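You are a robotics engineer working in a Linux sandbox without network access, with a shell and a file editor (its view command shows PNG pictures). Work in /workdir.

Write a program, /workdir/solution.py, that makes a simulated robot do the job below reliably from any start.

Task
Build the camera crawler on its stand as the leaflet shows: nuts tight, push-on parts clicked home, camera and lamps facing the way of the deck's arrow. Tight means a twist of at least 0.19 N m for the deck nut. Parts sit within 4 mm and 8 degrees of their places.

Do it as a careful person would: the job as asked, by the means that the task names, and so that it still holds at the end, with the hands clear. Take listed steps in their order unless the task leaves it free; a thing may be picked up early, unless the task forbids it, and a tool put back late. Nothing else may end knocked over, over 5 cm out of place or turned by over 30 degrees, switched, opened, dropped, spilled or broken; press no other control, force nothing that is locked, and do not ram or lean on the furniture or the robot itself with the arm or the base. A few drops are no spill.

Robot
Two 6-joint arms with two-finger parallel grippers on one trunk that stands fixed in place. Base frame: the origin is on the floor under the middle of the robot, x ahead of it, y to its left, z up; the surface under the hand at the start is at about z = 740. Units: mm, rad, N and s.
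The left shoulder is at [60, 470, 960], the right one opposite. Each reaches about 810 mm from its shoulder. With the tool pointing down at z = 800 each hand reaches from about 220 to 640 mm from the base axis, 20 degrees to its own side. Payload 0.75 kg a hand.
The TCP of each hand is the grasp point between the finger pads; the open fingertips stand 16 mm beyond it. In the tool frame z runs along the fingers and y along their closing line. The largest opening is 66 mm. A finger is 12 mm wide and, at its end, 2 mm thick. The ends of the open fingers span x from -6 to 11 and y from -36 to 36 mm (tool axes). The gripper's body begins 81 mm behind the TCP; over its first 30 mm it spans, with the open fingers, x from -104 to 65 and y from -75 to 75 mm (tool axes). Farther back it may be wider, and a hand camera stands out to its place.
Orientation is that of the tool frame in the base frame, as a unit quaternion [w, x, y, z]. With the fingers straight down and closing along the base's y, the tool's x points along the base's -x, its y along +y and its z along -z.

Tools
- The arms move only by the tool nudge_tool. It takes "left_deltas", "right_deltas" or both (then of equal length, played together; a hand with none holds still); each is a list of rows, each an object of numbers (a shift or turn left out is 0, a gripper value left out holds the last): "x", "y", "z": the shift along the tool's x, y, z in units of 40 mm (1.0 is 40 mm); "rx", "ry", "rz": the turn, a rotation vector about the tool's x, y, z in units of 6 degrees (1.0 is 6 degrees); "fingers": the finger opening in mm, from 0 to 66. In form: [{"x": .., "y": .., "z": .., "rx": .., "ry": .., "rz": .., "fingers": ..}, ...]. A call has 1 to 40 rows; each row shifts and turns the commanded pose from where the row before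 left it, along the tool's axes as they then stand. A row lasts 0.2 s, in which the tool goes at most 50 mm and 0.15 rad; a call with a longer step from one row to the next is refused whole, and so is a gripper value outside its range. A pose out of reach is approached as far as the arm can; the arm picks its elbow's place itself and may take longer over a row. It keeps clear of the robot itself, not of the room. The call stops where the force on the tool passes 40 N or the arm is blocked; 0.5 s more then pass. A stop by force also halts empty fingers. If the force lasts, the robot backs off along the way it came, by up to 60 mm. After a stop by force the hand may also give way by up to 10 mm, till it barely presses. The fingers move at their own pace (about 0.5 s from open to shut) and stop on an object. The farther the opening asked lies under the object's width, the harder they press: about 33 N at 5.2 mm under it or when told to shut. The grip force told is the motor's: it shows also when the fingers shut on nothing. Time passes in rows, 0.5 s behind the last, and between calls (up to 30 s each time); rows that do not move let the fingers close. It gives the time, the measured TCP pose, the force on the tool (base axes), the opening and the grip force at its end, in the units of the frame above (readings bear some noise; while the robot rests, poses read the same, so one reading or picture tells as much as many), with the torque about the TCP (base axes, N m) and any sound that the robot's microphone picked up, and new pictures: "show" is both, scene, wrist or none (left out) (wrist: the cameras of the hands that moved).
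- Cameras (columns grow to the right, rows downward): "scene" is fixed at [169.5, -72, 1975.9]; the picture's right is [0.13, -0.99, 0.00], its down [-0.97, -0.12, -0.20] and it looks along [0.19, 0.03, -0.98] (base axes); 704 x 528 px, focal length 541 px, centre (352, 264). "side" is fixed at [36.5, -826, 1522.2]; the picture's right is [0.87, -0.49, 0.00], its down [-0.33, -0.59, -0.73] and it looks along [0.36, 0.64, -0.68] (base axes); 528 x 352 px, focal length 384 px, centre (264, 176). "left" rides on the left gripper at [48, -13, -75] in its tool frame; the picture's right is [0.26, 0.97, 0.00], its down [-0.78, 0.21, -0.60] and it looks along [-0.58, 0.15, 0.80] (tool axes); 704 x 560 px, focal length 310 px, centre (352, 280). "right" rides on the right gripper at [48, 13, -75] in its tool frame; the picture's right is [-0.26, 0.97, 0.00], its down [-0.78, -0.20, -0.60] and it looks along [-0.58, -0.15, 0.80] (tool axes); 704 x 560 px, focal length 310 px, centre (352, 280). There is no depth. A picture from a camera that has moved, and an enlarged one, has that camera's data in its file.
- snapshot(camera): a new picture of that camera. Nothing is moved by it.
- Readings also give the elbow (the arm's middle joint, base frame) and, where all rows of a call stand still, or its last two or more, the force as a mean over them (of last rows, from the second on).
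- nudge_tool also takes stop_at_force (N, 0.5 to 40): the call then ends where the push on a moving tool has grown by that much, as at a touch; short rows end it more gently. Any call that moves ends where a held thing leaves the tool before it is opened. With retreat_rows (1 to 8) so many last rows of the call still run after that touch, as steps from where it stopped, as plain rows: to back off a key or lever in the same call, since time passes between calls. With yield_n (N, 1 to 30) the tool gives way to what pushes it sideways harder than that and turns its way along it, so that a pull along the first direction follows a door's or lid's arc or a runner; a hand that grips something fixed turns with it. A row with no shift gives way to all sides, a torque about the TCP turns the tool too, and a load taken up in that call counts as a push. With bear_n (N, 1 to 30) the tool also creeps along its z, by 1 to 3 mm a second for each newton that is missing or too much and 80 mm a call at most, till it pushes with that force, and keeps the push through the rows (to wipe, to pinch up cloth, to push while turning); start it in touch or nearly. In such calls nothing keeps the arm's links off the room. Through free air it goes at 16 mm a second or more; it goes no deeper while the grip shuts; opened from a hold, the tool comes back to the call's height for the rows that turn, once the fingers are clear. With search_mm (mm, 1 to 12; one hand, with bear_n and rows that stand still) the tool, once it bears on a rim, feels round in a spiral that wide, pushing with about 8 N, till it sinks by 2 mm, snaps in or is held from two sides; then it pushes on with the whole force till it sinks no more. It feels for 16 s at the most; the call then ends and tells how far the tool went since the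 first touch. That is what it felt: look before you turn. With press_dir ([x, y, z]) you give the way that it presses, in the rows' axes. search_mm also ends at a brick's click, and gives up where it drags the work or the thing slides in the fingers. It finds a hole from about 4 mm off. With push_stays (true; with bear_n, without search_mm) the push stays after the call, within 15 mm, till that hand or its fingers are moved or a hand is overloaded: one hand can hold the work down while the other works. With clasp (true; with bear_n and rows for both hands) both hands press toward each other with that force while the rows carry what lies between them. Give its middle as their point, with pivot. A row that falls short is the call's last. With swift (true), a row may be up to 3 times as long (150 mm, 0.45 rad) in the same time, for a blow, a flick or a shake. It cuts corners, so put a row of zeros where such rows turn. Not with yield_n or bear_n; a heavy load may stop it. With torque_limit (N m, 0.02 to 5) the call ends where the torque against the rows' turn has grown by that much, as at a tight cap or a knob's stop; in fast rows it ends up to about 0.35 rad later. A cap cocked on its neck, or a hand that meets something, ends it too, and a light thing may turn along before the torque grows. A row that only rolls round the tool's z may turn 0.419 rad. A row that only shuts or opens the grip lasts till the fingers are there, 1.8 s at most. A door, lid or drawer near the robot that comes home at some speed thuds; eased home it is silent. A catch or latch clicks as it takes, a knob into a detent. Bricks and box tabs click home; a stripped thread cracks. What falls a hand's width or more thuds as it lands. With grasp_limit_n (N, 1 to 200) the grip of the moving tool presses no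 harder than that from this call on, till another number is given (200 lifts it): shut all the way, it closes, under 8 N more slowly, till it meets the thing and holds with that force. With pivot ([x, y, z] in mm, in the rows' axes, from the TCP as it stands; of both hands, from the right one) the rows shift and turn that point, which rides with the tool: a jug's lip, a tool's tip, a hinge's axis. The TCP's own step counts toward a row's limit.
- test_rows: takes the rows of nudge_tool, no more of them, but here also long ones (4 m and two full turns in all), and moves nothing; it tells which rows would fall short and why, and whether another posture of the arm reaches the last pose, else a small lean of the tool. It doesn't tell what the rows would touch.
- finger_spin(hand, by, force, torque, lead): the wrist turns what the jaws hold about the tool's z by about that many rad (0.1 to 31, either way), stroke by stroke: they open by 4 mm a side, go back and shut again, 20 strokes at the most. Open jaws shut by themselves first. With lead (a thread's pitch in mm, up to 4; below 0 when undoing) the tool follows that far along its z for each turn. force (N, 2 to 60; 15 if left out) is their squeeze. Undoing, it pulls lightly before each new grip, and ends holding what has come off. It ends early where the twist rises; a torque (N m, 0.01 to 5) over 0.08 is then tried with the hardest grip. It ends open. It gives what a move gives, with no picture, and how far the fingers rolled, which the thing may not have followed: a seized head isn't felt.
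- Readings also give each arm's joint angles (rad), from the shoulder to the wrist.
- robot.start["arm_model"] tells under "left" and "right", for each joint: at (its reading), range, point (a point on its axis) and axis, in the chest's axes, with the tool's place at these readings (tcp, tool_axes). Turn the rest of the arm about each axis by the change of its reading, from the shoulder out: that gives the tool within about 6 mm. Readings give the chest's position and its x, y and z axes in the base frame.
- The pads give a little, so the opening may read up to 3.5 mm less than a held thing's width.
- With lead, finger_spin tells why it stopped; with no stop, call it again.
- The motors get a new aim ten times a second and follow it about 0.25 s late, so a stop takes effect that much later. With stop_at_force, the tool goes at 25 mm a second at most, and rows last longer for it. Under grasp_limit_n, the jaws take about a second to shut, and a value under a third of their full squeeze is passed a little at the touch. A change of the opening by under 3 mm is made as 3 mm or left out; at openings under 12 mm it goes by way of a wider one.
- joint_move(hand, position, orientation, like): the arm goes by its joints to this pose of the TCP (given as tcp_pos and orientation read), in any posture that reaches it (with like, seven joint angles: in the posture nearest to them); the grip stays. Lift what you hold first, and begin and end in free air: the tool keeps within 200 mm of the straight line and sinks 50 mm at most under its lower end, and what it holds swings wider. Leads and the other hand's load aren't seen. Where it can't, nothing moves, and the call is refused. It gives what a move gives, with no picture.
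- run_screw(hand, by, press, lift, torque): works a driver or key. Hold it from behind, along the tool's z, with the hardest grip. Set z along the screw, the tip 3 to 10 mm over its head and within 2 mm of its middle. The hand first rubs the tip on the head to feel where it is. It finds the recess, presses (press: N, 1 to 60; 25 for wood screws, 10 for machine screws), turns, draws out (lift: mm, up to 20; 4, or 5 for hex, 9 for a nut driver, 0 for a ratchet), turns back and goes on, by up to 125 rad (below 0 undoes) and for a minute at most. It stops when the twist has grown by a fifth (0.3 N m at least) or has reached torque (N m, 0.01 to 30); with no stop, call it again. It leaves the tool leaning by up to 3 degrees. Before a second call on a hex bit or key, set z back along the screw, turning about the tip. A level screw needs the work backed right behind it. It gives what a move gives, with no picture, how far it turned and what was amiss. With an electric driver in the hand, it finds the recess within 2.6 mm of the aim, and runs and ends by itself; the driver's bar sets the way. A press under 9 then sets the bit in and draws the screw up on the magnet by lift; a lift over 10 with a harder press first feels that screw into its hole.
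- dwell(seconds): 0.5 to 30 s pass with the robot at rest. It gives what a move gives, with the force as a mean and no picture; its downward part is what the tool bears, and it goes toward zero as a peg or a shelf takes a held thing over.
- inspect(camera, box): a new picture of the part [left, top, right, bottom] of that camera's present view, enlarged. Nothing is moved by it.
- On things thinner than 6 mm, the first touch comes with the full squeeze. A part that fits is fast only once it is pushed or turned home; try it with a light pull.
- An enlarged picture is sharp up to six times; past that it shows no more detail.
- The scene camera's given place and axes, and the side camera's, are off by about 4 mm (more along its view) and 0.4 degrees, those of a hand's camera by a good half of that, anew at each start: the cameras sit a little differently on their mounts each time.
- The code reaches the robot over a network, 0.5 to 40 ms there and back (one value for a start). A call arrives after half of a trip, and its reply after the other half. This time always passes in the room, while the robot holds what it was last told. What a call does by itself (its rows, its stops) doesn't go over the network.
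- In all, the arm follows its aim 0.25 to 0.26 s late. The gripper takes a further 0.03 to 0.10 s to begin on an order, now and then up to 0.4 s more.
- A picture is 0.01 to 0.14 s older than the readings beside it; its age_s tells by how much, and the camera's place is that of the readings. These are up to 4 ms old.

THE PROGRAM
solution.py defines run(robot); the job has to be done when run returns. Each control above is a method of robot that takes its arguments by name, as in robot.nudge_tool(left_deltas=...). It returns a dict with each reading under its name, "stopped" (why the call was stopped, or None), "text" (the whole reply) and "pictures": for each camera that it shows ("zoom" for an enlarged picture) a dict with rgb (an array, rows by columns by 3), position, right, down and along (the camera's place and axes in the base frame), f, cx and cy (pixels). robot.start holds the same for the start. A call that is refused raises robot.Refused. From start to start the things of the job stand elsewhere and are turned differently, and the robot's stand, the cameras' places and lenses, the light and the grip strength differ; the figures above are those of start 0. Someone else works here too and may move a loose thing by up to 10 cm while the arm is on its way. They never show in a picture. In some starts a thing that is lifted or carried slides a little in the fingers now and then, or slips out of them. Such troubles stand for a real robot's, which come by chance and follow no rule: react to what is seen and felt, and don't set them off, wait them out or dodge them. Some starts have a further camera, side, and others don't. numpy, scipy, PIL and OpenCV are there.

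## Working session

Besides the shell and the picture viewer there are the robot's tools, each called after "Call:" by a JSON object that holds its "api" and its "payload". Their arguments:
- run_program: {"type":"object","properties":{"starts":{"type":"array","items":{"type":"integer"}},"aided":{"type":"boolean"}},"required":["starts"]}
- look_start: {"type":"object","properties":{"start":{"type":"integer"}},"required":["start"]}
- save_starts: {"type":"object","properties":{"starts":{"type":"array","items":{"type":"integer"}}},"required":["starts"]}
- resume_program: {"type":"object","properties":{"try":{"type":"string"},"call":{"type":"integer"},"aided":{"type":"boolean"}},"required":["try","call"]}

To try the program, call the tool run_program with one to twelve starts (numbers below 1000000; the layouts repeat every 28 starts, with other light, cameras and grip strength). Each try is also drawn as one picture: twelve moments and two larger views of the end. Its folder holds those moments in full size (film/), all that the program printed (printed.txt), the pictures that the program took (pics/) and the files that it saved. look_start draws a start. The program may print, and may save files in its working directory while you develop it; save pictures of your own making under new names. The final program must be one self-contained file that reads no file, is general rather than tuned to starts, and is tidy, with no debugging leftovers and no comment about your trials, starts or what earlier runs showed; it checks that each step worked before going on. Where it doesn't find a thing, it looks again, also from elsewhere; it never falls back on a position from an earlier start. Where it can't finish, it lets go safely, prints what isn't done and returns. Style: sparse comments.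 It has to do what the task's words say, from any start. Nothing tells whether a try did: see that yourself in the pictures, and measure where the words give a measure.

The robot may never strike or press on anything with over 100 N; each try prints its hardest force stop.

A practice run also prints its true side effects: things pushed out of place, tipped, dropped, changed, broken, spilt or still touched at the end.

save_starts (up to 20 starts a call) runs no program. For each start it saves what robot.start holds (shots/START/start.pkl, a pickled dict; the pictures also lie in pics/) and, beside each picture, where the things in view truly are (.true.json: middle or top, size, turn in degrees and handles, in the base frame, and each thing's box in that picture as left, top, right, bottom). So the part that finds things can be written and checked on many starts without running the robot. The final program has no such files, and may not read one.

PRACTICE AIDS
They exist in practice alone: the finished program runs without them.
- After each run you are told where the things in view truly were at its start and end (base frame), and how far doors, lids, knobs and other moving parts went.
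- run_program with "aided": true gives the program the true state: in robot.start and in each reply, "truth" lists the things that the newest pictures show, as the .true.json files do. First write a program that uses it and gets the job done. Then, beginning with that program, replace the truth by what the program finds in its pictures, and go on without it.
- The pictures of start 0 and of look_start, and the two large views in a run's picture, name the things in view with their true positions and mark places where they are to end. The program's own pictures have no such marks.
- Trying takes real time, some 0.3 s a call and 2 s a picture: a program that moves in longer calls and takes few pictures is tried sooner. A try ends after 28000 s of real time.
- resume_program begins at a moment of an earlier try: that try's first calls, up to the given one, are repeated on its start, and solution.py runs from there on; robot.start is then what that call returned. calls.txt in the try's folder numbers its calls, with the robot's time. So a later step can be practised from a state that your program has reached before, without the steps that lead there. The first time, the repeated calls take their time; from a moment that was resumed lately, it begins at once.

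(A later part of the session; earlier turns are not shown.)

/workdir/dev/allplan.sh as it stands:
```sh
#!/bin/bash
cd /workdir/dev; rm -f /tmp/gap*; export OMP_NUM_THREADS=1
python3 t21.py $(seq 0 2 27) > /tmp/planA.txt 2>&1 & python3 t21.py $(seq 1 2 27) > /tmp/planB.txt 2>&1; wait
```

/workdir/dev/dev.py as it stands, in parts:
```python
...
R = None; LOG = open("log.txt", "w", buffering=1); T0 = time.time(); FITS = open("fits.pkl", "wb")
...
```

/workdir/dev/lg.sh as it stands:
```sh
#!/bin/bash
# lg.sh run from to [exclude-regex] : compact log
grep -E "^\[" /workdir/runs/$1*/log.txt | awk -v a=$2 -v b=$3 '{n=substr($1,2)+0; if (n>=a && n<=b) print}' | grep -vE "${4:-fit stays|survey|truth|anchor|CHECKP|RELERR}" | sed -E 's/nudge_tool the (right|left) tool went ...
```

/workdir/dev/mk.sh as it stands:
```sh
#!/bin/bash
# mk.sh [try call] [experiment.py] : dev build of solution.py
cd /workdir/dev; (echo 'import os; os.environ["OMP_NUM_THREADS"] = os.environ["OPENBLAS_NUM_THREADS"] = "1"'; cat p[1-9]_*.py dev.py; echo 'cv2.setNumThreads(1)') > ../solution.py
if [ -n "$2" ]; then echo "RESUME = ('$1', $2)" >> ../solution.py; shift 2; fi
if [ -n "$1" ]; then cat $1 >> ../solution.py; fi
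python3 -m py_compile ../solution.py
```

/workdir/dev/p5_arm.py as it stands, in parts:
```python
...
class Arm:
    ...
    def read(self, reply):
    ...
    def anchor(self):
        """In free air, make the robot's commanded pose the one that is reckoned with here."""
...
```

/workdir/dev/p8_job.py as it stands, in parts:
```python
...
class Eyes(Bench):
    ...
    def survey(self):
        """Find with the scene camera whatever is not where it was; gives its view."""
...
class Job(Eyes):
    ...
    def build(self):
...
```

```bash
cd /workdir/dev && cat p6_find.py
```

```text
# ---------------------------------------------------------------- finding things

AREA_LO, AREA_HI = np.array([190, -720]), np.array([900, 940])
TRUNK_FRONT, TRUNK_TOP = 174, 900
HUE = np.array([0.1, 0.17, 0.15, 0.09, 0.05, 0.13, 0.055, 0.05, 0.09, 0.04, 0.07])
LIGHT = np.array([(70, 190), (35, 140), (45, 200), (50, 170), (45, 135), (60, 185), (75, 195), (32, 105), (8, 66),
                  (178, 255), (60, 255)])


def relief(shape, T):
    """The corner cell and the heights of the shape's top on a 1 mm grid."""
    corners = apply(T, shape.corners.reshape(-1, 3))
    lo, hi = np.floor(corners.min(0)[:2]).astype(int), np.ceil(corners.max(0)[:2]).astype(int) + 1
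    heights = np.full(hi - lo, TABLE, np.float32)
    for s, box_corners in zip(shape.solids, corners.reshape(-1, 8, 3)):
        a, b = np.floor(box_corners.min(0)[:2]).astype(int), np.ceil(box_corners.max(0)[:2]).astype(int) + 1
        x, y = np.mgrid[a[0]:b[0], a[1]:b[1]]
        eye, down = apply(inv(T), np.stack([x, y, np.full(x.shape, 2000)], -1)), -T[2, :3]
        slope = s.planes[:, :3] @ down + 1e-9
        t = -(eye @ s.planes[:, :3].T + s.planes[:, 3]) / slope
        enter, leave = t[..., slope < 0].max(-1, initial=0), t[..., slope > 0].min(-1, initial=1e6)
        if s.axis:
            w = unit(s.axis[1] - s.axis[0])
            o, e = np.cross(eye - s.axis[0], w), np.cross(down, w) + 1e-6
            disc = (o @ e) ** 2 - e @ e * ((o * o).sum(-1) - s.radius ** 2)
            root = np.sqrt(np.maximum(disc, 0))
            enter, leave = np.maximum(enter, (-o @ e - root) / (e @ e)), np.minimum(leave, (root - o @ e) / (e @ e))
        patch = heights[a[0] - lo[0]:b[0] - lo[0], a[1] - lo[1]:b[1] - lo[1]]
        np.maximum(patch, np.where(enter < leave, 2000 - enter, 0), out=patch)
    return lo, heights


class Terrain:
    """The heights of things on the table, on a 1 mm grid."""

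    def __init__(self, things):
        self.heights = np.full(AREA_HI - AREA_LO, TABLE, np.float32)
        self.wider = {0: self.heights}
        for thing in things:
            if thing.relief is None or not np.allclose(thing.relief[0], thing.T, atol=2e-3):
                thing.relief = thing.T, *relief(thing.shape, thing.T)
            corner, heights = thing.relief[1] - AREA_LO, thing.relief[2]
            a, b = np.maximum(corner, 0), np.minimum(corner + heights.shape, self.heights.shape)
            if (b > a).all():
                patch, (i, j), (k, m) = self.heights[a[0]:b[0], a[1]:b[1]], a - corner, b - corner
                np.maximum(patch, heights[i:k, j:m], out=patch)

    def under(self, points, margin=0):
        if margin not in self.wider:
            disc = cv2.getStructuringElement(cv2.MORPH_ELLIPSE, (2 * margin + 1,) * 2)
            self.wider[margin] = cv2.dilate(self.heights, disc)
        return lookup(self.wider[margin], points)

    def room(self, points, margin=0):
        """How high the lowest of the points stands over what lies within the margin of it, be that the robot's trunk."""
        return (points[..., 2] - np.where(points[..., 0] < TRUNK_FRONT + margin / 2, TRUNK_TOP, self.under(points, margin))).min(-1)


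def lookup(grid, points):
    cell = np.clip((points[..., :2] - AREA_LO + 0.5).astype(int), 0, np.array(grid.shape) - 1)
    return grid[cell[..., 0], cell[..., 1]]


def slid(kind, T, eye, rise):
    """The pose moved along the line of sight from eye till it has risen so far."""
    sight = apply(T, kind.shape.middle) - eye
    return frame(sight * rise / min(sight[2], -0.4 * norm(sight))) @ T


def restings(kind, T, terrain, eye, degrees):
    """The resting pose next to T, on the line of sight from eye, on each level of the ground there."""
    up = min((rest[2, :3] @ S[:3, :3].T for rest in kind.rests for S in kind.twins), key=lambda u: -u @ T[2, :3])
    if angle(up, T[2, :3]) > degrees:
        return []
    middle = apply(T, kind.shape.middle)
    T = frame(middle, align(T[:3, :3] @ up, EZ)) @ frame(-middle) @ T
    points = apply(T, kind.shape.skin)
    low = points[:, 2].min()
    levels, counts = np.unique(terrain.under(points[points[:, 2] < low + 1]).round(), return_counts=True)
    return [slid(kind, T, eye, level - low) for level in levels[np.argsort(-counts)[:2]] if abs(level - low) < 14]


def settled(kind, T, terrain, eye):
    """The resting pose next to T where the thing lies on level ground, else T."""
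    for rest in restings(kind, T, terrain, eye, 14):
        points = apply(rest, kind.shape.skin)
        if np.ptp(terrain.under(points[points[:, 2] < points[:, 2].min() + 1], 2)) < 1 and terrain.room(points) > -0.5:
            return rest
    return T


def tipped(kind, T, terrain):
    """The pose tipped and lowered till the thing rests on uneven ground."""
    for _ in range(3):
        points, middle = apply(T, kind.shape.skin), apply(T, kind.shape.middle)
        levers = np.c_[np.ones(len(points)), np.cross(points - middle, EZ)[:, :2]]
        step = linprog((1, 0, 0), -levers, points[:, 2] - terrain.under(points), bounds=((-99, 99), (-0.1, 0.1), (-0.1, 0.1))).x
        T = T if step is None else frame(middle + step[0] * EZ, rot(np.r_[step[1:], 0])) @ frame(-middle) @ T
    return T


def seek_thing(view, kind, T, prior, others, mm, turns=(0,)):
    """Like seek; the gleam on a nut that lies on its side can pass for its edge, so that is also tried to either side."""
    fits = [seek(view, kind.shape, T, prior, others, mm, turns)]
    if kind is NUT and abs(T[2, 2]) < 0.7 and fits[0].score > 0.3:
        side = np.cross(fits[0].T[:3, 2], EZ)
        fits += [seek(view, kind.shape, frame(d * side) @ S, prior, others, 2)
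                 for S, d in ((T, 0), *((fits[0].T, d) for d in (-7, -3.5, 3.5, 7)))]
    return max(fits, key=lambda f: f.score)


def fit_lying(view, kind, T, terrain, others, mm):
    """Fit a thing that lies about, and most likely lies level."""
    def search(T, prior, mm):
        return seek_thing(view, kind, T, prior, others, mm, (0, -12, 12) if mm > 8 else (0,))

    def sunk(T):
        points = apply(T, kind.shape.skin)
        return np.percentile(terrain.under(points) - points[:, 2], 97)

    eye, found = view.T[:3, 3], search(T, spread((mm, mm, 5), 8), mm)
    rests = [(S, 3) for S in restings(kind, found.T, terrain, eye, 25)]
    rests += [(S, mm) for S in restings(kind, T, terrain, eye, 14) if found.score < 0.55 or kind is NUT]
    levels = [search(S, spread((mm, mm, 0.5), (0.5, 0.5, 5)), mm) for S, mm in rests]
    level = max((f for f in levels if sunk(f.T) < 4), key=lambda f: f.score, default=None)
    best = max(found.score, level.score if level else 0)
    if best < 0.65 and np.ptp(terrain.under(apply(found.T, kind.shape.skin))) > 3:
        leaning = max((search(tipped(kind, S, terrain), spread((mm, mm, 1), (1.5, 1.5, 5)), mm) for S in (T, found.T)), key=lambda f: f.score)
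        if leaning.score > 1.12 * best:
            return leaning
    if level and level.score > (0.7 if sunk(found.T) > 2.5 else 0.9) * found.score:
        return level
    return found._replace(T=slid(kind, found.T, eye, np.clip(sunk(found.T), 0, 3)))


def worth(found):
    return (found.score - 0.25) * np.sqrt(found.count)


def fit_anyhow(view, kind, T, terrain, others):
    """Fit a thing that lies at about this place, in whichever of its rests."""
    middle, low = apply(T, kind.shape.middle), apply(T, kind.shape.skin)[:, 2].min()
    small = view.shrunk(kind.shape.reach / 40 / view.grain(middle))
    rough = [seek(small, kind.shape, frame((*middle[:2], low)) @ way, spread((8, 8, 1), (2, 2, 10)), others, 12)
             for rest in kind.rests for way in kind.ways(rest, range(0, 360, 20))]
    return max((fit_lying(view, kind, f.T, terrain, others, 4) for f in sorted(rough, key=worth)[-6:]), key=worth)


def paint_odds(rgb):
    """For each pixel, the log odds of each paint against the bare ground, and how much it looks like the table."""
    rgb = rgb.astype(np.float32)
    hue, light = tint(rgb), np.log(rgb.mean(-1) + 1)

    def like(centre, width, lo, hi, glare=0.0):
        centre = centre * np.clip(hue @ centre / (centre @ centre), 1 - glare, 1)[..., None]
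        off = ((hue - centre) ** 2).sum(-1) / width ** 2 + (light - np.clip(light, np.log(lo), np.log(hi))) ** 2 / 0.01
        return (1 + off / 6) ** -4

    table = like(tint(TABLE_GREY), 0.035, 112, 176)
    likes = [like(TINTS[p], HUE[p], *LIGHT[p], 0.35 * (p <= GREEN)) for p in range(len(HUE))]
    ground = table + likes[WOOD] + 0.25 * like(tint(TABLE_GREY), 0.04, 80, 120)
    odds = [np.log((a + 0.04) / ((table if p == WOOD else ground) + 0.04)) for p, a in enumerate(likes)]
    odds[METAL] = np.maximum(odds[METAL], 0.2)
    return np.clip(np.dstack(odds), -2, 2.5).astype(np.float32), table


def marked(view, kind, T, others=()):
    """From -1 to 1: whether the kind's mark shows where this pose puts it; 0 where the view can't tell."""
    if kind not in MARKS:
        return 0.0
    normal, inside, beside, _ = MARKS[kind]
    facing = unit(apply(inv(T), view.T[:3, 3]) - inside.mean(0)) @ normal
    colours = []
    for points in (inside, beside):
        c = apply(inv(view.T) @ T, points + normal)
        seen = view.shows(apply(T, points), 2) & (cast([(kind.shape, T), *others], view.T, c / c[:, 2:])[0] > c[:, 2] - 2)
        if facing < 0.12 or seen.mean() < 0.3:
            return 0.0
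        colours.append(view.sample(view.pixels(apply(T, points[seen]))).mean(0) + 15)
    contrast = np.log(colours[0][0] / colours[1][0]) * (1 if kind in (BATTERY, RECEIVER) else -1)
    if kind is LAMP:
        contrast = 1.5 * (0.38 - tint(colours[0])[1])
    return float(np.clip(contrast / 0.16 - 1, -1, 1) * min(1, facing / 0.35))


def lookalikes(kind, T):
    return [T] + [T @ S for S in (MARKS[kind].lookalikes if kind in MARKS else ())]


class Thing:
    """Something on the table; votes gather the evidence for each of its lookalike poses."""

    on_stand = None

    def __init__(self, kind, T):
        self.kind, self.shape, self.T, self.relief = kind, kind.shape, T, None
        self.votes = np.zeros(len(lookalikes(kind, T)))

    @property
    def middle(self):
        return apply(self.T, self.shape.middle)

    @property
    def sure(self):
        return self.votes[0] > self.votes[1:].max(initial=-9) + 0.75

    def vote(self, view, others=(), terrain=None):
        """Weigh the lookalike poses by the view and take the likeliest; given the terrain, the thing lies on it."""
        def laid(T):
            return fit_lying(view, self.kind, settled(self.kind, T, terrain, view.T[:3, 3]), terrain, others, 4)

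        poses = lookalikes(self.kind, self.T)
        if len(poses) > 1:
            evidence = np.zeros(len(poses))
            if terrain and self.kind is LAMP:
                poses, scores, _, _ = zip(*map(laid, poses))
                evidence = 5 * (np.array(scores) - max(scores))
            evidence += [marked(view, self.kind, T, others) for T in poses]
            self.votes += min(1.0, 0.4 / view.grain(self.middle)) * evidence
            best = int(self.votes.argmax())
            self.T, self.votes = poses[best], np.roll(self.votes, -best)
            if terrain and best:
                self.T = laid(self.T).T


Find = namedtuple("Find", "merit T")


class Finder:
    """Finds things in a white-balanced view, given those that are known already and ghosts: finds that proved false."""

    def __init__(self, view, known, ghosts=()):
        self.view, self.known, self.ghosts = view, [], ghosts
        self.small = view.shrunk(1.8 / view.grain(view.on_level(view.size / 2, TABLE)))
        self.odds, table = paint_odds(self.small.rgb)
        v, u = np.indices(table.shape) + 0.5
        ground = self.small.on_level(np.dstack([u, v]), TABLE)[..., :2]
        self.within_reach = np.min([np.linalg.norm(ground - shoulder(side)[:2], axis=2) for side in SIDES], 0) < 770
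        self.bare = ((table > 0.12) & ((ground > AREA_LO) & (ground < AREA_HI)).all(-1)).astype(np.uint8)
        labels, stats = cv2.connectedComponentsWithStats(cv2.morphologyEx(self.bare, cv2.MORPH_OPEN, np.ones((5, 5))))[1:3]
        large = (stats[:, 4] > 0.15 * stats[1:, 4].max(initial=1))[labels] & (labels > 0)
        self.top = np.zeros_like(self.bare)
        if large.any():
            cv2.fillConvexPoly(self.top, cv2.convexHull(cv2.findNonZero(large.astype(np.uint8))), 1)
        self.open = (cv2.dilate(self.top, np.ones((25, 25))) > 0) & (self.small.render(view.hidden) == ANY)
        for point in (ghost.middle for ghost in ghosts if ghost.kind is NUT):
            self.open &= np.linalg.norm(np.dstack([u, v]) - self.small.pixels(point), axis=2) > 14
        self.rims = cv2.erode(self.top, np.ones((5, 5))) == 0
        self.odds[self.rims] *= np.where(np.arange(len(HUE)) < WOOD, 0.5, 0).astype(np.float32)
        blue = cv2.morphologyEx((self.odds[..., BLUE] > np.where(self.rims, 0.8, 1.6)).astype(np.uint8), cv2.MORPH_CLOSE, np.ones((7, 7)))
        for contour in cv2.findContours(blue, cv2.RETR_EXTERNAL, cv2.CHAIN_APPROX_SIMPLE)[0]:
            cut_off = (contour < 2).any() or (contour > self.small.size - 3).any()
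            if cv2.contourArea(contour) * 1.8 ** 2 > (1500 if cut_off else 6500):
                cloth = cv2.fillConvexPoly(0 * blue, cv2.convexHull(contour), 1)
                self.open[cv2.dilate(cloth, np.ones((7, 7))) > 0] = self.top[cv2.dilate(cloth, np.ones((61, 61))) > 0] = 0
        for thing in known:
            self.accept(thing)

    def ground(self):
        """Where the bare table and what stands on it are, on the terrain's grid."""
        x, y = np.mgrid[AREA_LO[0]:AREA_HI[0], AREA_LO[1]:AREA_HI[1]]
        uv = self.small.pixels(np.dstack([x, y, np.full(x.shape, TABLE)])).astype(np.float32)
        return cv2.remap(self.top, uv, None, cv2.INTER_NEAREST)

    def accept(self, thing):
        self.known.append(thing)
        covered = (self.small.render([(thing.shape, thing.T)]) != ANY).astype(np.uint8)
        if thing.kind in (RACK, BOARD):
            self.odds[covered > 0, WOOD] = 0
            line = outline(self.small, thing.shape, thing.T)
            u, v = self.small.pixels(apply(thing.T, line.points)).astype(int).T
            covered[:] = 0
            covered[v, u] = 1
        else:
            self.open &= cv2.dilate(covered, np.ones((21, 21) if thing.kind is LEAFLET else (3, 3))) == 0
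        self.rims |= cv2.dilate(covered, np.ones((5, 5))) > 0

    def reopen(self):
        """Search also where the known things don't look as they should."""
        paints = self.small.render([(t.shape, t.T) for t in self.known if t.kind not in FIXTURES] + self.view.hidden)
        odd = (paints < METAL) & (np.take_along_axis(self.odds, np.minimum(paints, METAL)[..., None], 2)[..., 0] < 0)
        odd = cv2.dilate(cv2.morphologyEx(odd.astype(np.uint8), cv2.MORPH_OPEN, np.ones((4, 4))), np.ones((9, 9))) > 0
        self.open, self.rims = self.open | odd, self.rims & ~odd

    def peaks(self, signal, size, most):
        signal = cv2.GaussianBlur(signal * self.open, (0, 0), size)
        found, first = [], signal.max()
        while len(found) < most and signal.max() > 0.25 * first:
            found.append(cv2.minMaxLoc(signal)[3])
            cv2.circle(signal, found[-1], max(int(3.2 * size), 8), 0, -1)
        return np.array(found).reshape(-1, 2) + 0.5

    def seeds(self, kind, most):
        """The likeliest pixels for that kind, by its key paint."""
        size = {WHEEL: 7, CAMERA: 5, BAR: 3, ANTENNA: 3}.get(kind, kind.shape.reach / 6)
        return self.peaks(np.maximum(self.odds[..., kind.key], 0), size, most)

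    def nut_seeds(self, most):
        """The likeliest pixels for a nut's hole, a dark spot in a grey disc, and for a nut on its side, by mere contrast."""
        rgb = cv2.GaussianBlur(self.small.rgb.astype(np.float32), (0, 0), 0.7)
        light = np.log(rgb.mean(2) + 10)
        disc = light - 2 * np.linalg.norm(tint(rgb), axis=2)
        ring = np.min([np.roll(disc, step, (0, 1)) for step in ((0, 4), (0, -4), (4, 0), (-4, 0), *grid((-3, 3), (-3, 3)))], 0)
        return (self.peaks(np.maximum(ring - light, 0) * self.within_reach, 0.6, most),
                self.peaks(np.abs(light - cv2.GaussianBlur(light, (0, 0), 3)) * ~self.rims * self.within_reach, 3.6, most + 3))

    def support(self, kind, T):
        """From 0 to 1: how well the paints are where this pose puts them."""
        paints = self.small.render([(kind.shape, T)])
        v, u = np.nonzero(paints != ANY)
        return float((self.odds[v, u, paints[v, u]] * self.open[v, u]).sum()) * self.small.grain(T[:3, 3]) ** 2

    def guesses(self, kind, seed):
        """Poses near the seed, best first, from matching the kind's silhouettes in paint."""
        reach, middle = kind.shape.reach, self.small.on_level(seed, TABLE + 15)
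        k = max(1, round(min(reach / 16, 9) / self.small.grain(middle)))
        r = int(1.15 * reach / self.small.grain(middle) / k) + 1
        paints = np.unique(kind.shape.paint)
        corner = seed.astype(int) - 2 * r * k
        v, u = (np.clip(corner[i] + np.arange(4 * r * k) + 1, 0, self.small.size[i] + 1) for i in (1, 0))
        window = np.pad(self.odds[..., paints] * self.open[..., None], ((1, 1), (1, 1), (0, 0)))[np.ix_(v, u)]
        window = window.reshape(4 * r, k, 4 * r, k, -1).mean((1, 3))
        lens = View(np.zeros((2 * r, 2 * r, 3)), self.small.f / k, *((self.small.centre - corner) / k - r), self.small.T)
        yaws = range(-24, 25, 6) if kind in FIXTURES else range(0, 360, 15)
        found = []
        for n, rest in enumerate(kind.rests):
            ground = self.small.on_level(seed, TABLE + 4 + apply(rest, kind.shape.middle)[2]) * (1, 1, 0) + (0, 0, TABLE + 4)
            for T in frame(ground) @ kind.ways(rest, yaws):
                mask = (lens.render([(kind.shape, T)])[..., None] == paints).astype(np.float32)
                _, best, _, at = cv2.minMaxLoc(cv2.matchTemplate(window, mask, cv2.TM_CCORR))
                c = apply(T, kind.shape.middle)
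                found.append(Find(best * lens.grain(c) ** 2 * (1 - 0.01 * n), frame(lens.on_level(lens.pixels(c) + at - r, c[2]) - c) @ T))
        return sorted(found, key=lambda f: -f.merit)

    def lay(self, kind, T, terrain):
        """The pose slid along the line of sight till it lies on the terrain."""
        for _ in range(2):
            points = apply(T, kind.shape.skin)
            sunk = np.sort(terrain.under(points) - points[:, 2])[-4] if kind not in FIXTURES else TABLE - T[2, 3]
            T = slid(kind, T, self.view.T[:3, 3], sunk)
        return T

    def refine(self, kind, T, mm):
        others = [(t.shape, t.T) for t in self.known if t.kind not in FIXTURES and norm(t.middle - T[:3, 3]) < 250]
        flat = kind in (*FIXTURES, STAND)
        prior = spread((15, 15, 0.1), (0.05, 0.05, 8)) if flat else spread((10, 10, 2), 3 if kind is NUT else 9)
        view = self.view.shrunk(kind.shape.reach / 150 / self.view.grain(T[:3, 3]))
        return seek_thing(view, kind, T, prior, others + self.view.hidden, mm, (-5, 0, 5) if kind in (STAND, CHASSIS, DECK) else (0,))

    def shortlist(self, kind, count, thorough):
        """Rough poses that are worth fitting."""
        if kind is NUT:
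            holes, spots = ([frame(self.small.on_level(seed, TABLE + z) - (0, 0, z)) for seed in seeds]
                            for z, seeds in zip((25, 15), self.nut_seeds(count + 2)))
            return ([T @ way for T in holes + spots * thorough for way in kind.rests[::2]]
                    + [T @ S @ kind.rests[1] for T in spots * thorough for S in spins(20)])
        seeds = self.seeds(kind, count + (kind is RACK if kind in FIXTURES else 3 + 3 * thorough))
        if kind is RACK:
            seeds = sorted(seeds, key=lambda seed: self.small.on_level(seed, TABLE)[1])[:1]
        pools = [self.guesses(kind, seed) for seed in seeds]
        poses = []
        for pool in pools:
            picked = []
            for merit, T in pool:
                if merit < max(0.75 * pool[0].merit, 0.35 * max(p[0].merit for p in pools)) or len(picked) > len(kind.rests) + 3 * (kind in FIXTURES):
                    break
                if all(norm(gap(kind.twin_near(T, S), S) * (1, 1, 1, 50, 50, 50)) > 20 for S in picked):
                    picked.append(T)
            poses += picked
        return poses

    def take(self, kind, count, poses, mm, lenient=False):
        """Fit the poses and accept up to count of them."""
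        pool, things = [], []
        for T in poses:
            F = self.refine(kind, T, mm)
            least = (0.12 if kind in FIXTURES else 0.6 if kind is NUT else 0.3) * (1 if not lenient else 0.76 if kind is NUT else 0.7)
            refuted = any(t.kind is kind and norm(t.middle - apply(F.T, kind.shape.middle)) < 14 for t in self.ghosts)
            if F.score > least and F.count > 35 * (kind is NUT) and not refuted:
                merit = (F.score - 0.8 * least) * F.count * (1 if kind is NUT else self.support(kind, F.T))
                pool += [Find(merit * (1 + 0.45 * marked(self.view, kind, S)), S) for S in lookalikes(kind, F.T)]
        for merit, T in sorted(pool, key=lambda f: -f.merit):
            thing = Thing(kind, T)
            uv = self.small.pixels(apply(T, kind.shape.skin)).clip(0, self.small.size - 1).astype(int)
            if len(things) < count and merit > 0.3 * max(f.merit for f in pool) > 0 and (kind in FIXTURES or self.open[uv[:, 1], uv[:, 0]].mean() > 0.5):
                things.append(thing)
                self.accept(thing)
        return things

    def find(self, kind, count):
        """Up to count new things of that kind."""
        fixtures = [t for t in self.known if t.kind in FIXTURES]
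        places = [t.T @ T for t in fixtures if t.kind is RACK for T in RACK_PLACES.get(kind, ())]
        places = [T for T in places if all(t.kind is not kind or norm(t.T[:3, 3] - T[:3, 3]) > 15 for t in self.known)]
        things = self.take(kind, count, places, 5)
        terrain = Terrain([t for t in self.known if t.kind in (*FIXTURES, STAND) or t.on_stand is not None])
        table = Terrain(fixtures)
        for thorough in (False, False, True):
            if len(things) < count:
                pairs = [(self.lay(kind, T, terrain), self.lay(kind, T, table)) for T in self.shortlist(kind, count - len(things), thorough)]
                poses = [top for top, _ in pairs] + [low for top, low in pairs if top[2, 3] > low[2, 3] + 25]
                things += self.take(kind, count - len(things), poses, 10 + kind.shape.reach / 15, thorough)
        for thing in things if kind not in FIXTURES else ():
            thing.T = settled(kind, thing.T, terrain, self.view.T[:3, 3])
        return things
```

```bash
cd /workdir/dev && (nohup bash allplan.sh > /dev/null 2>&1 &); cat > x58.py <<'E'
def EXPERIMENT(job):
    orig = job.advance
    def adv():
        if sum(s.done for s in job.seats) >= 5: raise SystemError("enough")
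        orig()
    job.advance = adv
    job.build()
E
bash lg.sh 057_start2033 295 345 | head -40; ./mk.sh 057_start2033 305 x58.py
```

```text
[295] down chassis [0.4 -0.3 5.9 -1.1 -0.2 -0.] w55.60
[296] down chassis [-0.1 0.6 2.2 -1.2 -0.3 0.] w55.60
[297] down chassis [-0. 0.7 1.1 -1.3 -0.3 0.] w55.60
[298] held chassis 0.78 476 [0. -0. -0. 0. 0.1 0.] at [362.7 25. 787.] 
[298] seen chassis [-0.1 0.7 1.1 -1.3 -0.2 0.] w55.60
[304] base stand 0.47 210 [0.1 0. -0.2 -0.2 0. -0.3] at [363.1 24.4 739.8] 
[305] seated chassis 0.82 772 [0.1 -0.7 0.1 -0.2 -0. 0.3]
[307] TEXT nudge_tool heard: thud
[308] look wheel 0.15 191 [-3.7 -1.9 0. 0. 0.1 -0.6] at [488.7 -191. 786.] [0.5 -0.4 0. 0.]
[308] TROUBLE the wheel is not where it was 
[324] base stand 0.45 172 [0.6 -1.4 -0.1 -0.1 0.1 0.4] at [363.7 23. 739.9] 
[325] seated chassis 0.79 746 [1.4 -1.7 -0.2 0.1 0.1 0.1]
[327] look wheel 0.22 146 [-9.4 1.7 -3.8 2. -2.2 -11.7] at [460.3 -28.5 819.2] [0. -0.4 0. 0.]
[327] TROUBLE the wheel is not where it was 
[343] base stand 0.49 179 [-0.7 2. -0.4 -0.2 0.1 -0.4] at [363.1 25.1 739.6] 
[344] seated chassis 0.80 750 [0.6 -0.2 -0.2 -0.2 0. 0.4]
```

Call:
{"api": "resume_program", "payload": {"try": "057_start2033", "call": 305}}

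```text
start 2033: the program ran to its end; ended at 680 s after 23 calls; force stops 0; side effects: crawler drive is still touched; picture: runs/058_start2033/film.png
truly, at the start (base frame, mm): work stand middle [531.0, 130.0, 768.0], turned 78.0 degrees; crawler chassis middle [387.0, 582.0, 778.0], turned 155.0 degrees; drive wheel unit middle [516.0, -32.0, 770.0], turned 65.0 degrees; drive wheel unit middle [479.0, -189.0, 787.0], turned -90.0 degrees; drive wheel unit middle [653.0, -332.0, 768.0], turned 88.0 degrees; drive wheel unit middle [305.0, -42.0, 772.0], turned 160.0 degrees; battery pack middle [370.0, 362.0, 762.0], turned -90.0 degrees; crawler bumper middle [356.0, -426.0, 750.0], turned 106.0 degrees; crawler bumper middle [333.0, -311.0, 759.0], turned -90.0 degrees; crawler deck middle [512.0, 322.0, 769.0], turned 14.0 degrees; roll bar middle [467.0, -263.0, 799.0], turned 0.0 degrees; roll bar middle [467.0, -309.0, 799.0], turned 0.0 degrees; radio receiver middle [296.0, 258.0, 752.0], turned -121.0 degrees; mast camera middle [339.0, -241.0, 769.0], turned -92.0 degrees; deck nut middle [411.0, 14.0, 752.0], turned -120.0 degrees; deck nut middle [433.0, -78.0, 761.0], turned -102.0 degrees
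truly, at the end (base frame, mm): work stand middle [365.0, 25.0, 768.0], turned -11.0 degrees; crawler chassis middle [366.0, 25.0, 816.0], turned 170.0 degrees; drive wheel unit middle [575.0, 120.0, 768.0], turned 30.0 degrees; drive wheel unit middle [479.0, -189.0, 787.0], turned -90.0 degrees; drive wheel unit middle [653.0, -332.0, 768.0], turned 88.0 degrees; drive wheel unit middle [296.0, 79.0, 829.0], turned 169.0 degrees; battery pack middle [370.0, 362.0, 762.0], turned -90.0 degrees; crawler bumper middle [356.0, -426.0, 750.0], turned 106.0 degrees; crawler bumper middle [333.0, -311.0, 759.0], turned -90.0 degrees; crawler deck middle [512.0, 322.0, 769.0], turned 14.0 degrees; roll bar middle [467.0, -263.0, 799.0], turned 0.0 degrees; roll bar middle [467.0, -309.0, 799.0], turned 0.0 degrees; radio receiver middle [296.0, 258.0, 752.0], turned -121.0 degrees; mast camera middle [339.0, -241.0, 769.0], turned -92.0 degrees; deck nut middle [563.0, 479.0, 761.0], turned -64.0 degrees; deck nut middle [314.0, -155.0, 761.0], turned 154.0 degrees
)
                                               ~~~~~^^^^^^^^^^^^^^^^^^^^
  File "solution.py", line 3089, in trace
    with open(f"ck{R.n}.pkl", "wb") as f: Pk(f).dump(a[0])
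                                          ~~~~~~~~~~^^^^^^
AttributeError: Can't get local object 'EXPERIMENT.<locals>.adv'

rss 363 done 1 calls 328 real 251 cpu 4 filled 1
```

```bash
cd /workdir/dev && cat > x58.py <<'E'
_adv = Job.advance
def adv(job):
    if sum(s.done for s in job.seats) >= 5: raise SystemError("enough")
    _adv(job)
Job.advance = adv
def EXPERIMENT(job):
    job.build()
E
bash lg.sh 058_start2033 295 345 | head -40; ./mk.sh 057_start2033 305 x58.py; cat /tmp/planA.txt /tmp/planB.txt | cut -c1-420
```

```text
[307] look wheel 0.68 229 [-0.5 -0.5 -0.3 -0. 0.3 -0.4] at [516.1 431.5 769.5] [1.5 0. 0. 0.]
[315] pinch 33.30 34.00 [0.4 0.5 -0.4 0.2 0. -0.1]
[318] held wheel 0.69 138 [-0.1 -0.1 -0.3 -0. -0.2 -0.2] at [513.6 431.4 821.9] [2.5 0. 0. 0.]
[320] held wheel 0.66 139 [0.1 -0. -0.1 0.1 0.1 0.1] at [291.4 70.4 881.7] [2.5 0. 0. 0.]
[321] base chassis 0.82 378 [-0.1 1.1 -0.3 0. 0.1 0.2] at [363. 25.6 785.7] 
[325] held wheel 0.65 139 [-0. 0. 0.1 -0.1 -0.1 -0.2] at [289.9 64.1 834.2] [2.5 0. 0. 0.]
[326] base chassis 0.81 193 [-0.2 -0.1 -0. 0. -0. 0.] at [362.8 25.5 786.] 
[328] Traceback (most recent call last):
# snags [np.int64(1), np.int64(0)]
0: [505.  -6.] 63 -> [337. -66.] -122 (76s) masR0/0* decR0/0* wheR11/11* > | chaL15/15 wheR0/0 wheR0/0 wheR26/0 wheR4/30 batL8/15 bumR11/0 bumR45/45* bumL60/30 decL7/15 decR0/0 decR30/30 recL0/0 masR45/45 lamR30/60 lamR15/15* lamR45/45 antR0/0 antR15/15 rolR15/15 rolR15/15 | 24 legs 76+19s
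# snags [np.int64(0)]
2: [569. 165.] 95 -> [383.  56.] 74 (69s) antL31/30* lamL30/60* recL0/0* wheR2/11* wheR15/11* wheL4/4* bumR15/15* bumL30/30* masR15/15* masL0/0* lamR15/15* lamL0/0* > | chaL4/0 wheR0/0 wheR11/15 wheL11/15 wheR30/30 batL0/0 bumR0/0 bumL30/30 decL1/0 decR0/0 decR30/30 recL0/0 masL45/45 lamL0/0 lamL45/45 antL0/0 antR1/0 rolR15/15 rolR30/30 | 31 legs 69+12s
# snags [np.int64(0)]
4: [517.  29.] 90 -> [388.  13.] 66 (66s) recL0/0* decL0/0* wheR9/4* wheL4/4* bumR45/45* bumL0/0* lamR3/0* lamL45/45* > lamR45/45* lamL15/15* | chaL6/0 wheL11/15 wheR15/15 wheR30/30 wheR30/30 batL1/0 bumL0/0 bumR1/0 decL0/0 decL0/0 decR1/0 recL15/15 masR0/0* masR45/45 lamL0/0 lamL30/60 antR0/0 antR0/0 rolR15/15 rolR15/15 | 30 legs 66+14s
# snags [np.int64(0)]
1: [460.  38.] 2 -> [365. -35.] -179 (51s) lamR0/0* decR0/0* > | chaL14/15 wheR0/0 wheR15/15 wheR4/30 wheR15/15 batL15/15 bumR0/0 bumR15/15 decL13/15 decR0/0 decR15/15 recL30/30 masR39/60 lamR30/60 lamR0/0* lamR45/45 antR0/0 antR15/15 rolR15/15 rolR15/15 | 22 legs 51+16s
# snags [np.int64(0)]
3: [527.  38.] 59 -> [333.  30.] 113 (62s) lamL15/15* lamL45/45* decR15/15* wheL4/4* > | chaL7/0 wheR0/0 wheR0/0 wheL11/15 wheR15/15 batL0/0 bumR0/0 bumR45/45* bumL45/45 decL1/0 decR1/0 decR15/15 recL19/15 masR45/45 lamL0/0 lamR15/15* lamR45/45 antR0/0 antR15/15 rolR15/15 rolR30/30 | 25 legs 62+17s
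# snags [np.int64(0)]
5: [527.  12.] 90 -> [408.  27.] 61 (67s) decL0/0* decR0/0* bumR15/15* bumL15/15* masR15/15* masL0/0* lamR0/0* lamL45/45* lamR0/0* lamL45/45* > | chaL7/0 wheR0/0 wheR4/30 wheR30/30 wheR50/45 batL0/0 bumL0/0 bumR0/0 decL1/0 decL0/0 decR0/0 recL15/15 masL45/45 lamL0/0 lamL0/0 antR0/0 antR0/0 rolR16/15 rolR15/15 | 29 legs 67+13s
# snags [np.int64(0)]
7: [530.  57.] 168 -> [387. -40.] -5 (65s) lamR0/0* lamR0/0* decR0/0* wheR7/8* wheL49/50* masR10/0* masL15/15* wheR15/11* bumR30/30* > | chaL16/15 wheR11/15 wheR15/15 wheL26/0 wheR15/15 batL15/15 bumR1/0 bumR30/30 decL14/15 decR0/0 decR0/0 recL14/0 masL45/45 lamR45/45 lamR45/45 antR1/0 antR0/0 rolR15/15 rolR15/15 | 28 legs 65+11s
```

Call:
{"api": "resume_program", "payload": {"try": "057_start2033", "call": 305}}

```text
start 2033: the program ran to its end; ended at 1020 s after 236 calls; force stops 0; side effects: none; picture: runs/059_start2033/film.png
truly, at the start (base frame, mm): work stand middle [531.0, 130.0, 768.0], turned 78.0 degrees; crawler chassis middle [387.0, 582.0, 778.0], turned 155.0 degrees; drive wheel unit middle [516.0, -32.0, 770.0], turned 65.0 degrees; drive wheel unit middle [479.0, -189.0, 787.0], turned -90.0 degrees; drive wheel unit middle [653.0, -332.0, 768.0], turned 88.0 degrees; drive wheel unit middle [305.0, -42.0, 772.0], turned 160.0 degrees; battery pack middle [370.0, 362.0, 762.0], turned -90.0 degrees; crawler bumper middle [356.0, -426.0, 750.0], turned 106.0 degrees; crawler bumper middle [333.0, -311.0, 759.0], turned -90.0 degrees; crawler deck middle [512.0, 322.0, 769.0], turned 14.0 degrees; roll bar middle [467.0, -263.0, 799.0], turned 0.0 degrees; roll bar middle [467.0, -309.0, 799.0], turned 0.0 degrees; radio receiver middle [296.0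, 258.0, 752.0], turned -121.0 degrees; mast camera middle [339.0, -241.0, 769.0], turned -92.0 degrees; deck nut middle [411.0, 14.0, 752.0], turned -120.0 degrees; deck nut middle [433.0, -78.0, 761.0], turned -102.0 degrees
truly, at the end (base frame, mm): work stand middle [365.0, 25.0, 768.0], turned -11.0 degrees; crawler chassis middle [365.0, 25.0, 816.0], turned 169.0 degrees; drive wheel unit middle [450.0, 50.0, 810.0], turned 168.0 degrees; drive wheel unit middle [434.0, -30.0, 810.0], turned -12.0 degrees; drive wheel unit middle [281.0, 0.0, 810.0], turned -11.0 degrees; drive wheel unit middle [297.0, 81.0, 810.0], turned 168.0 degrees; battery pack middle [370.0, 362.0, 762.0], turned -90.0 degrees; crawler bumper middle [356.0, -426.0, 750.0], turned 106.0 degrees; crawler bumper middle [333.0, -311.0, 759.0], turned -90.0 degrees; crawler deck middle [512.0, 322.0, 769.0], turned 14.0 degrees; roll bar middle [467.0, -263.0, 799.0], turned 0.0 degrees; roll bar middle [467.0, -309.0, 799.0], turned 0.0 degrees; radio receiver middle [296.0, 258.0, 752.0], turned -121.0 degrees; mast camera middle [339.0, -241.0, 769.0], turned -92.0 degrees; deck nut middle [563.0, 479.0, 761.0], turned -64.0 degrees; deck nut middle [314.0, -155.0, 761.0], turned 154.0 degrees
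    ~~~~~~~~~^^
  File "solution.py", line 3012, in build
    self.advance()
    ~~~~~~~~~~~~^^
  File "solution.py", line 3146, in adv
    if sum(s.done for s in job.seats) >= 5: raise SystemError("enough")
                                            ^^^^^^^^^^^^^^^^^^^^^^^^^^^
SystemError: enough

rss 363 done 5 calls 541 real 209 cpu 15 filled 5
```

```bash
cd /workdir/dev && bash lg.sh 059_start2033 305 545 "stays|survey|truth|anchor|CHECKP|held|base|down|hover|seen" 150 | head -40; cat /tmp/planA.txt /tmp/planB.txt | grep -c legs;  grep -oE "^[0-9]+:|NOROUTE[^)]*\)|MISSING \w+|NOCLEAR \w+|[0-9]+ legs" /tmp/planA.txt /tmp/planB.txt -h | tr '\n' ' '
```

```text
[307] look wheel 0.68 230 [-0.4 -0.8 -0.2 -0. 0.3 -0.4] at [516.1 431.2 769.6] [1.5 0. 0. 0.]
[316] pinch 33.30 34.00 [-0.3 -0.1 -0.2 0.1 0.1 0.1]
[364] seated wheel 0.62 234 [-0.2 0.8 0.2 -1.9 -0.1 -0.4]
[367] look wheel 0.64 175 [-0.6 -1.7 0.6 -0.1 0.7 -1.1] at [491.8 -190.8 786.6] [0.5 -0.4 0. 0.]
[374] pinch 33.30 34.00 [0. 1. 0.3 0.1 -0.1 0.1]
[400] seated wheel 0.62 242 [-0.4 0.5 0.1 -0.1 -0.8 -0.2]
[403] look wheel 0.67 229 [-1.3 -0.1 -0.2 -0.3 -0.1 -0.2] at [565.4 132.4 760.6] [3.5 0. 0. -0.2]
[410] lower 8 [1.1 -1.5 4.9 -0.3 -0.4 -0.] (array([1.5, -1.2, -0.2]), 'left', array([-0.56, 0.94, 0.97, -0.09, 1.02, -2.6]), array([561., 140., 793.])
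[413] pinch 33.30 34.00 [0.1 0.2 -0.6 0.1 0.2 -0.]
[462] felt wheel [0. 0.3 1.3 -1.8 -1.1 -1.] w33.30
[471] seated wheel 0.65 226 [-0.2 0.7 0.1 -0.6 0. -0.7]
[474] look wheel 0.58 257 [-0.1 -0.2 -0.5 -0.1 -0.1 -0.4] at [635.4 -332.7 760.3] [0.5 0. 0. -0.5]
[481] pinch 33.30 34.00 [1.1 -1.2 0.1 -0.3 -0.1 0.2]
[532] felt wheel [-0.9 0. -0.7 1.1 -0.5 -0.1] w33.30
[541] seated wheel 0.62 239 [-0.8 -0.1 -0.7 -1.2 0.6 1.4]
[541] Traceback (most recent call last):
14
0: 24 legs 2: 31 legs 4: 30 legs 6: 24 legs 8: 31 legs 10: 29 legs 12: 22 legs 1: 22 legs 3: 25 legs 5: 29 legs 7: 28 legs 9: 31 legs 11: 25 legs 13: 23 legs 
```

```bash
cd /workdir/dev && ls ../runs/057_start2033/ck*.pkl | tr '\n' ' '; ./mk.sh 057_start2033 325 x58.py
```

```text
../runs/057_start2033/ck122.pkl ../runs/057_start2033/ck146.pkl ../runs/057_start2033/ck188.pkl ../runs/057_start2033/ck216.pkl ../runs/057_start2033/ck245.pkl ../runs/057_start2033/ck269.pkl ../runs/057_start2033/ck293.pkl ../runs/057_start2033/ck302.pkl ../runs/057_start2033/ck305.pkl ../runs/057_start2033/ck68.pkl ../runs/057_start2033/ck98.pkl 
```

Call:
{"api": "resume_program", "payload": {"try": "057_start2033", "call": 325}}

```text
start 2033: the program crashed; ended at 675 s after 0 calls; force stops 0; side effects: none; picture: runs/060_start2033/film.png
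truly, at the start (base frame, mm): work stand middle [531.0, 130.0, 768.0], turned 78.0 degrees; crawler chassis middle [387.0, 582.0, 778.0], turned 155.0 degrees; drive wheel unit middle [516.0, -32.0, 770.0], turned 65.0 degrees; drive wheel unit middle [479.0, -189.0, 787.0], turned -90.0 degrees; drive wheel unit middle [653.0, -332.0, 768.0], turned 88.0 degrees; drive wheel unit middle [305.0, -42.0, 772.0], turned 160.0 degrees; battery pack middle [370.0, 362.0, 762.0], turned -90.0 degrees; crawler bumper middle [356.0, -426.0, 750.0], turned 106.0 degrees; crawler bumper middle [333.0, -311.0, 759.0], turned -90.0 degrees; crawler deck middle [512.0, 322.0, 769.0], turned 14.0 degrees; roll bar middle [467.0, -263.0, 799.0], turned 0.0 degrees; roll bar middle [467.0, -309.0, 799.0], turned 0.0 degrees; radio receiver middle [296.0, 258.0, 752.0], turned -121.0 degrees; mast camera middle [339.0, -241.0, 769.0], turned -92.0 degrees; deck nut middle [411.0, 14.0, 752.0], turned -120.0 degrees; deck nut middle [433.0, -78.0, 761.0], turned -102.0 degrees
truly, at the end (base frame, mm): work stand middle [365.0, 25.0, 768.0], turned -11.0 degrees; crawler chassis middle [365.0, 25.0, 816.0], turned 170.0 degrees; drive wheel unit middle [575.0, 120.0, 768.0], turned 30.0 degrees; drive wheel unit middle [489.0, -36.0, 771.0], turned -77.0 degrees; drive wheel unit middle [653.0, -332.0, 768.0], turned 88.0 degrees; drive wheel unit middle [504.0, 432.0, 777.0], turned -90.0 degrees; battery pack middle [370.0, 362.0, 762.0], turned -90.0 degrees; crawler bumper middle [356.0, -426.0, 750.0], turned 106.0 degrees; crawler bumper middle [334.0, -310.0, 759.0], turned -90.0 degrees; crawler deck middle [512.0, 322.0, 769.0], turned 14.0 degrees; roll bar middle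 [467.0, -262.0, 799.0], turned 0.0 degrees; roll bar middle [467.0, -308.0, 799.0], turned 0.0 degrees; radio receiver middle [296.0, 258.0, 752.0], turned -121.0 degrees; mast camera middle [339.0, -240.0, 769.0], turned -92.0 degrees; deck nut middle [563.0, 479.0, 761.0], turned -64.0 degrees; deck nut middle [314.0, -154.0, 761.0], turned 154.0 degrees
lution.py", line 3123, in run
    JOB = Un(open(f"/workdir/runs/{RESUME[0]}/ck{RESUME[1]}.pkl", "rb")).load() if RESUME else Job(R)
             ~~~~^^^^^^^^^^^^^^^^^^^^^^^^^^^^^^^^^^^^^^^^^^^^^^^^^^^^^^
FileNotFoundError: [Errno 2] No such file or directory: '/workdir/runs/057_start2033/ck325.pkl'

Traceback (most recent call last):
  File "solution.py", line 3141, in run
    print("rss", resource.getrusage(0).ru_maxrss // 1024, "done", sum(s.done for s in JOB.seats), "calls", R.n, f"real {time.time() - T0:.0f} cpu {time.process_time():.0f}", "filled", sum(s.filled for s in JOB.seats))
                                                                                      ^^^
NameError: name 'JOB' is not defined. Did you mean: 'Job'?
```

```bash
cd /workdir/dev && bash lg.sh 060_start2033 305 645 "stays|survey|truth|anchor|CHECKP|held|base|down|hover|seen" 150 | head -40; grep -oE "^[0-9]+:|NOROUTE[^)]*\)|MISSING \w+|NOCLEAR \w+|[0-9]+ legs" /tmp/planA.txt /tmp/planB.txt -h | tr '\n' ' '
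```

```text
[325] Traceback (most recent call last):
0: 24 legs 2: 31 legs 4: 30 legs 6: 24 legs 8: 31 legs 10: 29 legs 12: 22 legs 14: 27 legs 1: 22 legs 3: 25 legs 5: 29 legs 7: 28 legs 9: 31 legs 11: 25 legs 13: 23 legs 15: 33 legs 
```

```bash
cd /workdir/dev && cat > x59.py <<'E'
_adv = Job.advance
def adv(job):
    if sum(s.done for s in job.seats) >= 5: raise SystemError("enough")
    _adv(job)
Job.advance = adv
def EXPERIMENT(job):
    for arm in job.arms:
        arm.read(R.start); arm.aim = arm.joints + arm.sag; arm.adrift = True; arm.anchor()
    job.survey()
    job.build()
E
./mk.sh 057_start2033 305 x59.py
```

```text
(no output)
```

Call:
{"api": "resume_program", "payload": {"try": "057_start2033", "call": 325}}

```text
start 2033: the program ran to its end; ended at 1408 s after 408 calls; force stops 0; side effects: none; picture: runs/061_start2033/film.png
truly, at the start (base frame, mm): work stand middle [531.0, 130.0, 768.0], turned 78.0 degrees; crawler chassis middle [387.0, 582.0, 778.0], turned 155.0 degrees; drive wheel unit middle [516.0, -32.0, 770.0], turned 65.0 degrees; drive wheel unit middle [479.0, -189.0, 787.0], turned -90.0 degrees; drive wheel unit middle [653.0, -332.0, 768.0], turned 88.0 degrees; drive wheel unit middle [305.0, -42.0, 772.0], turned 160.0 degrees; battery pack middle [370.0, 362.0, 762.0], turned -90.0 degrees; crawler bumper middle [356.0, -426.0, 750.0], turned 106.0 degrees; crawler bumper middle [333.0, -311.0, 759.0], turned -90.0 degrees; crawler deck middle [512.0, 322.0, 769.0], turned 14.0 degrees; roll bar middle [467.0, -263.0, 799.0], turned 0.0 degrees; roll bar middle [467.0, -309.0, 799.0], turned 0.0 degrees; radio receiver middle [296.0, 258.0, 752.0], turned -121.0 degrees; mast camera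 middle [339.0, -241.0, 769.0], turned -92.0 degrees; deck nut middle [411.0, 14.0, 752.0], turned -120.0 degrees; deck nut middle [433.0, -78.0, 761.0], turned -102.0 degrees
truly, at the end (base frame, mm): work stand middle [365.0, 25.0, 768.0], turned -11.0 degrees; crawler chassis middle [365.0, 25.0, 816.0], turned 169.0 degrees; drive wheel unit middle [450.0, 50.0, 810.0], turned 169.0 degrees; drive wheel unit middle [434.0, -30.0, 810.0], turned -12.0 degrees; drive wheel unit middle [281.0, 0.0, 810.0], turned -11.0 degrees; drive wheel unit middle [297.0, 80.0, 810.0], turned 169.0 degrees; battery pack middle [370.0, 362.0, 762.0], turned -90.0 degrees; crawler bumper middle [356.0, -426.0, 750.0], turned 106.0 degrees; crawler bumper middle [333.0, -313.0, 759.0], turned -91.0 degrees; crawler deck middle [512.0, 322.0, 769.0], turned 14.0 degrees; roll bar middle [468.0, -266.0, 799.0], turned -1.0 degrees; roll bar middle [467.0, -312.0, 799.0], turned -1.0 degrees; radio receiver middle [296.0, 258.0, 752.0], turned -121.0 degrees; mast camera middle [340.0, -243.0, 769.0], turned -93.0 degrees; deck nut middle [563.0, 479.0, 761.0], turned -64.0 degrees; deck nut middle [316.0, -156.0, 761.0], turned 153.0 degrees
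    ~~~~~~~~~^^
  File "solution.py", line 3012, in build
    self.advance()
    ~~~~~~~~~~~~^^
  File "solution.py", line 3146, in adv
    if sum(s.done for s in job.seats) >= 5: raise SystemError("enough")
                                            ^^^^^^^^^^^^^^^^^^^^^^^^^^^
SystemError: enough

rss 410 done 5 calls 713 real 549 cpu 174 filled 5
```

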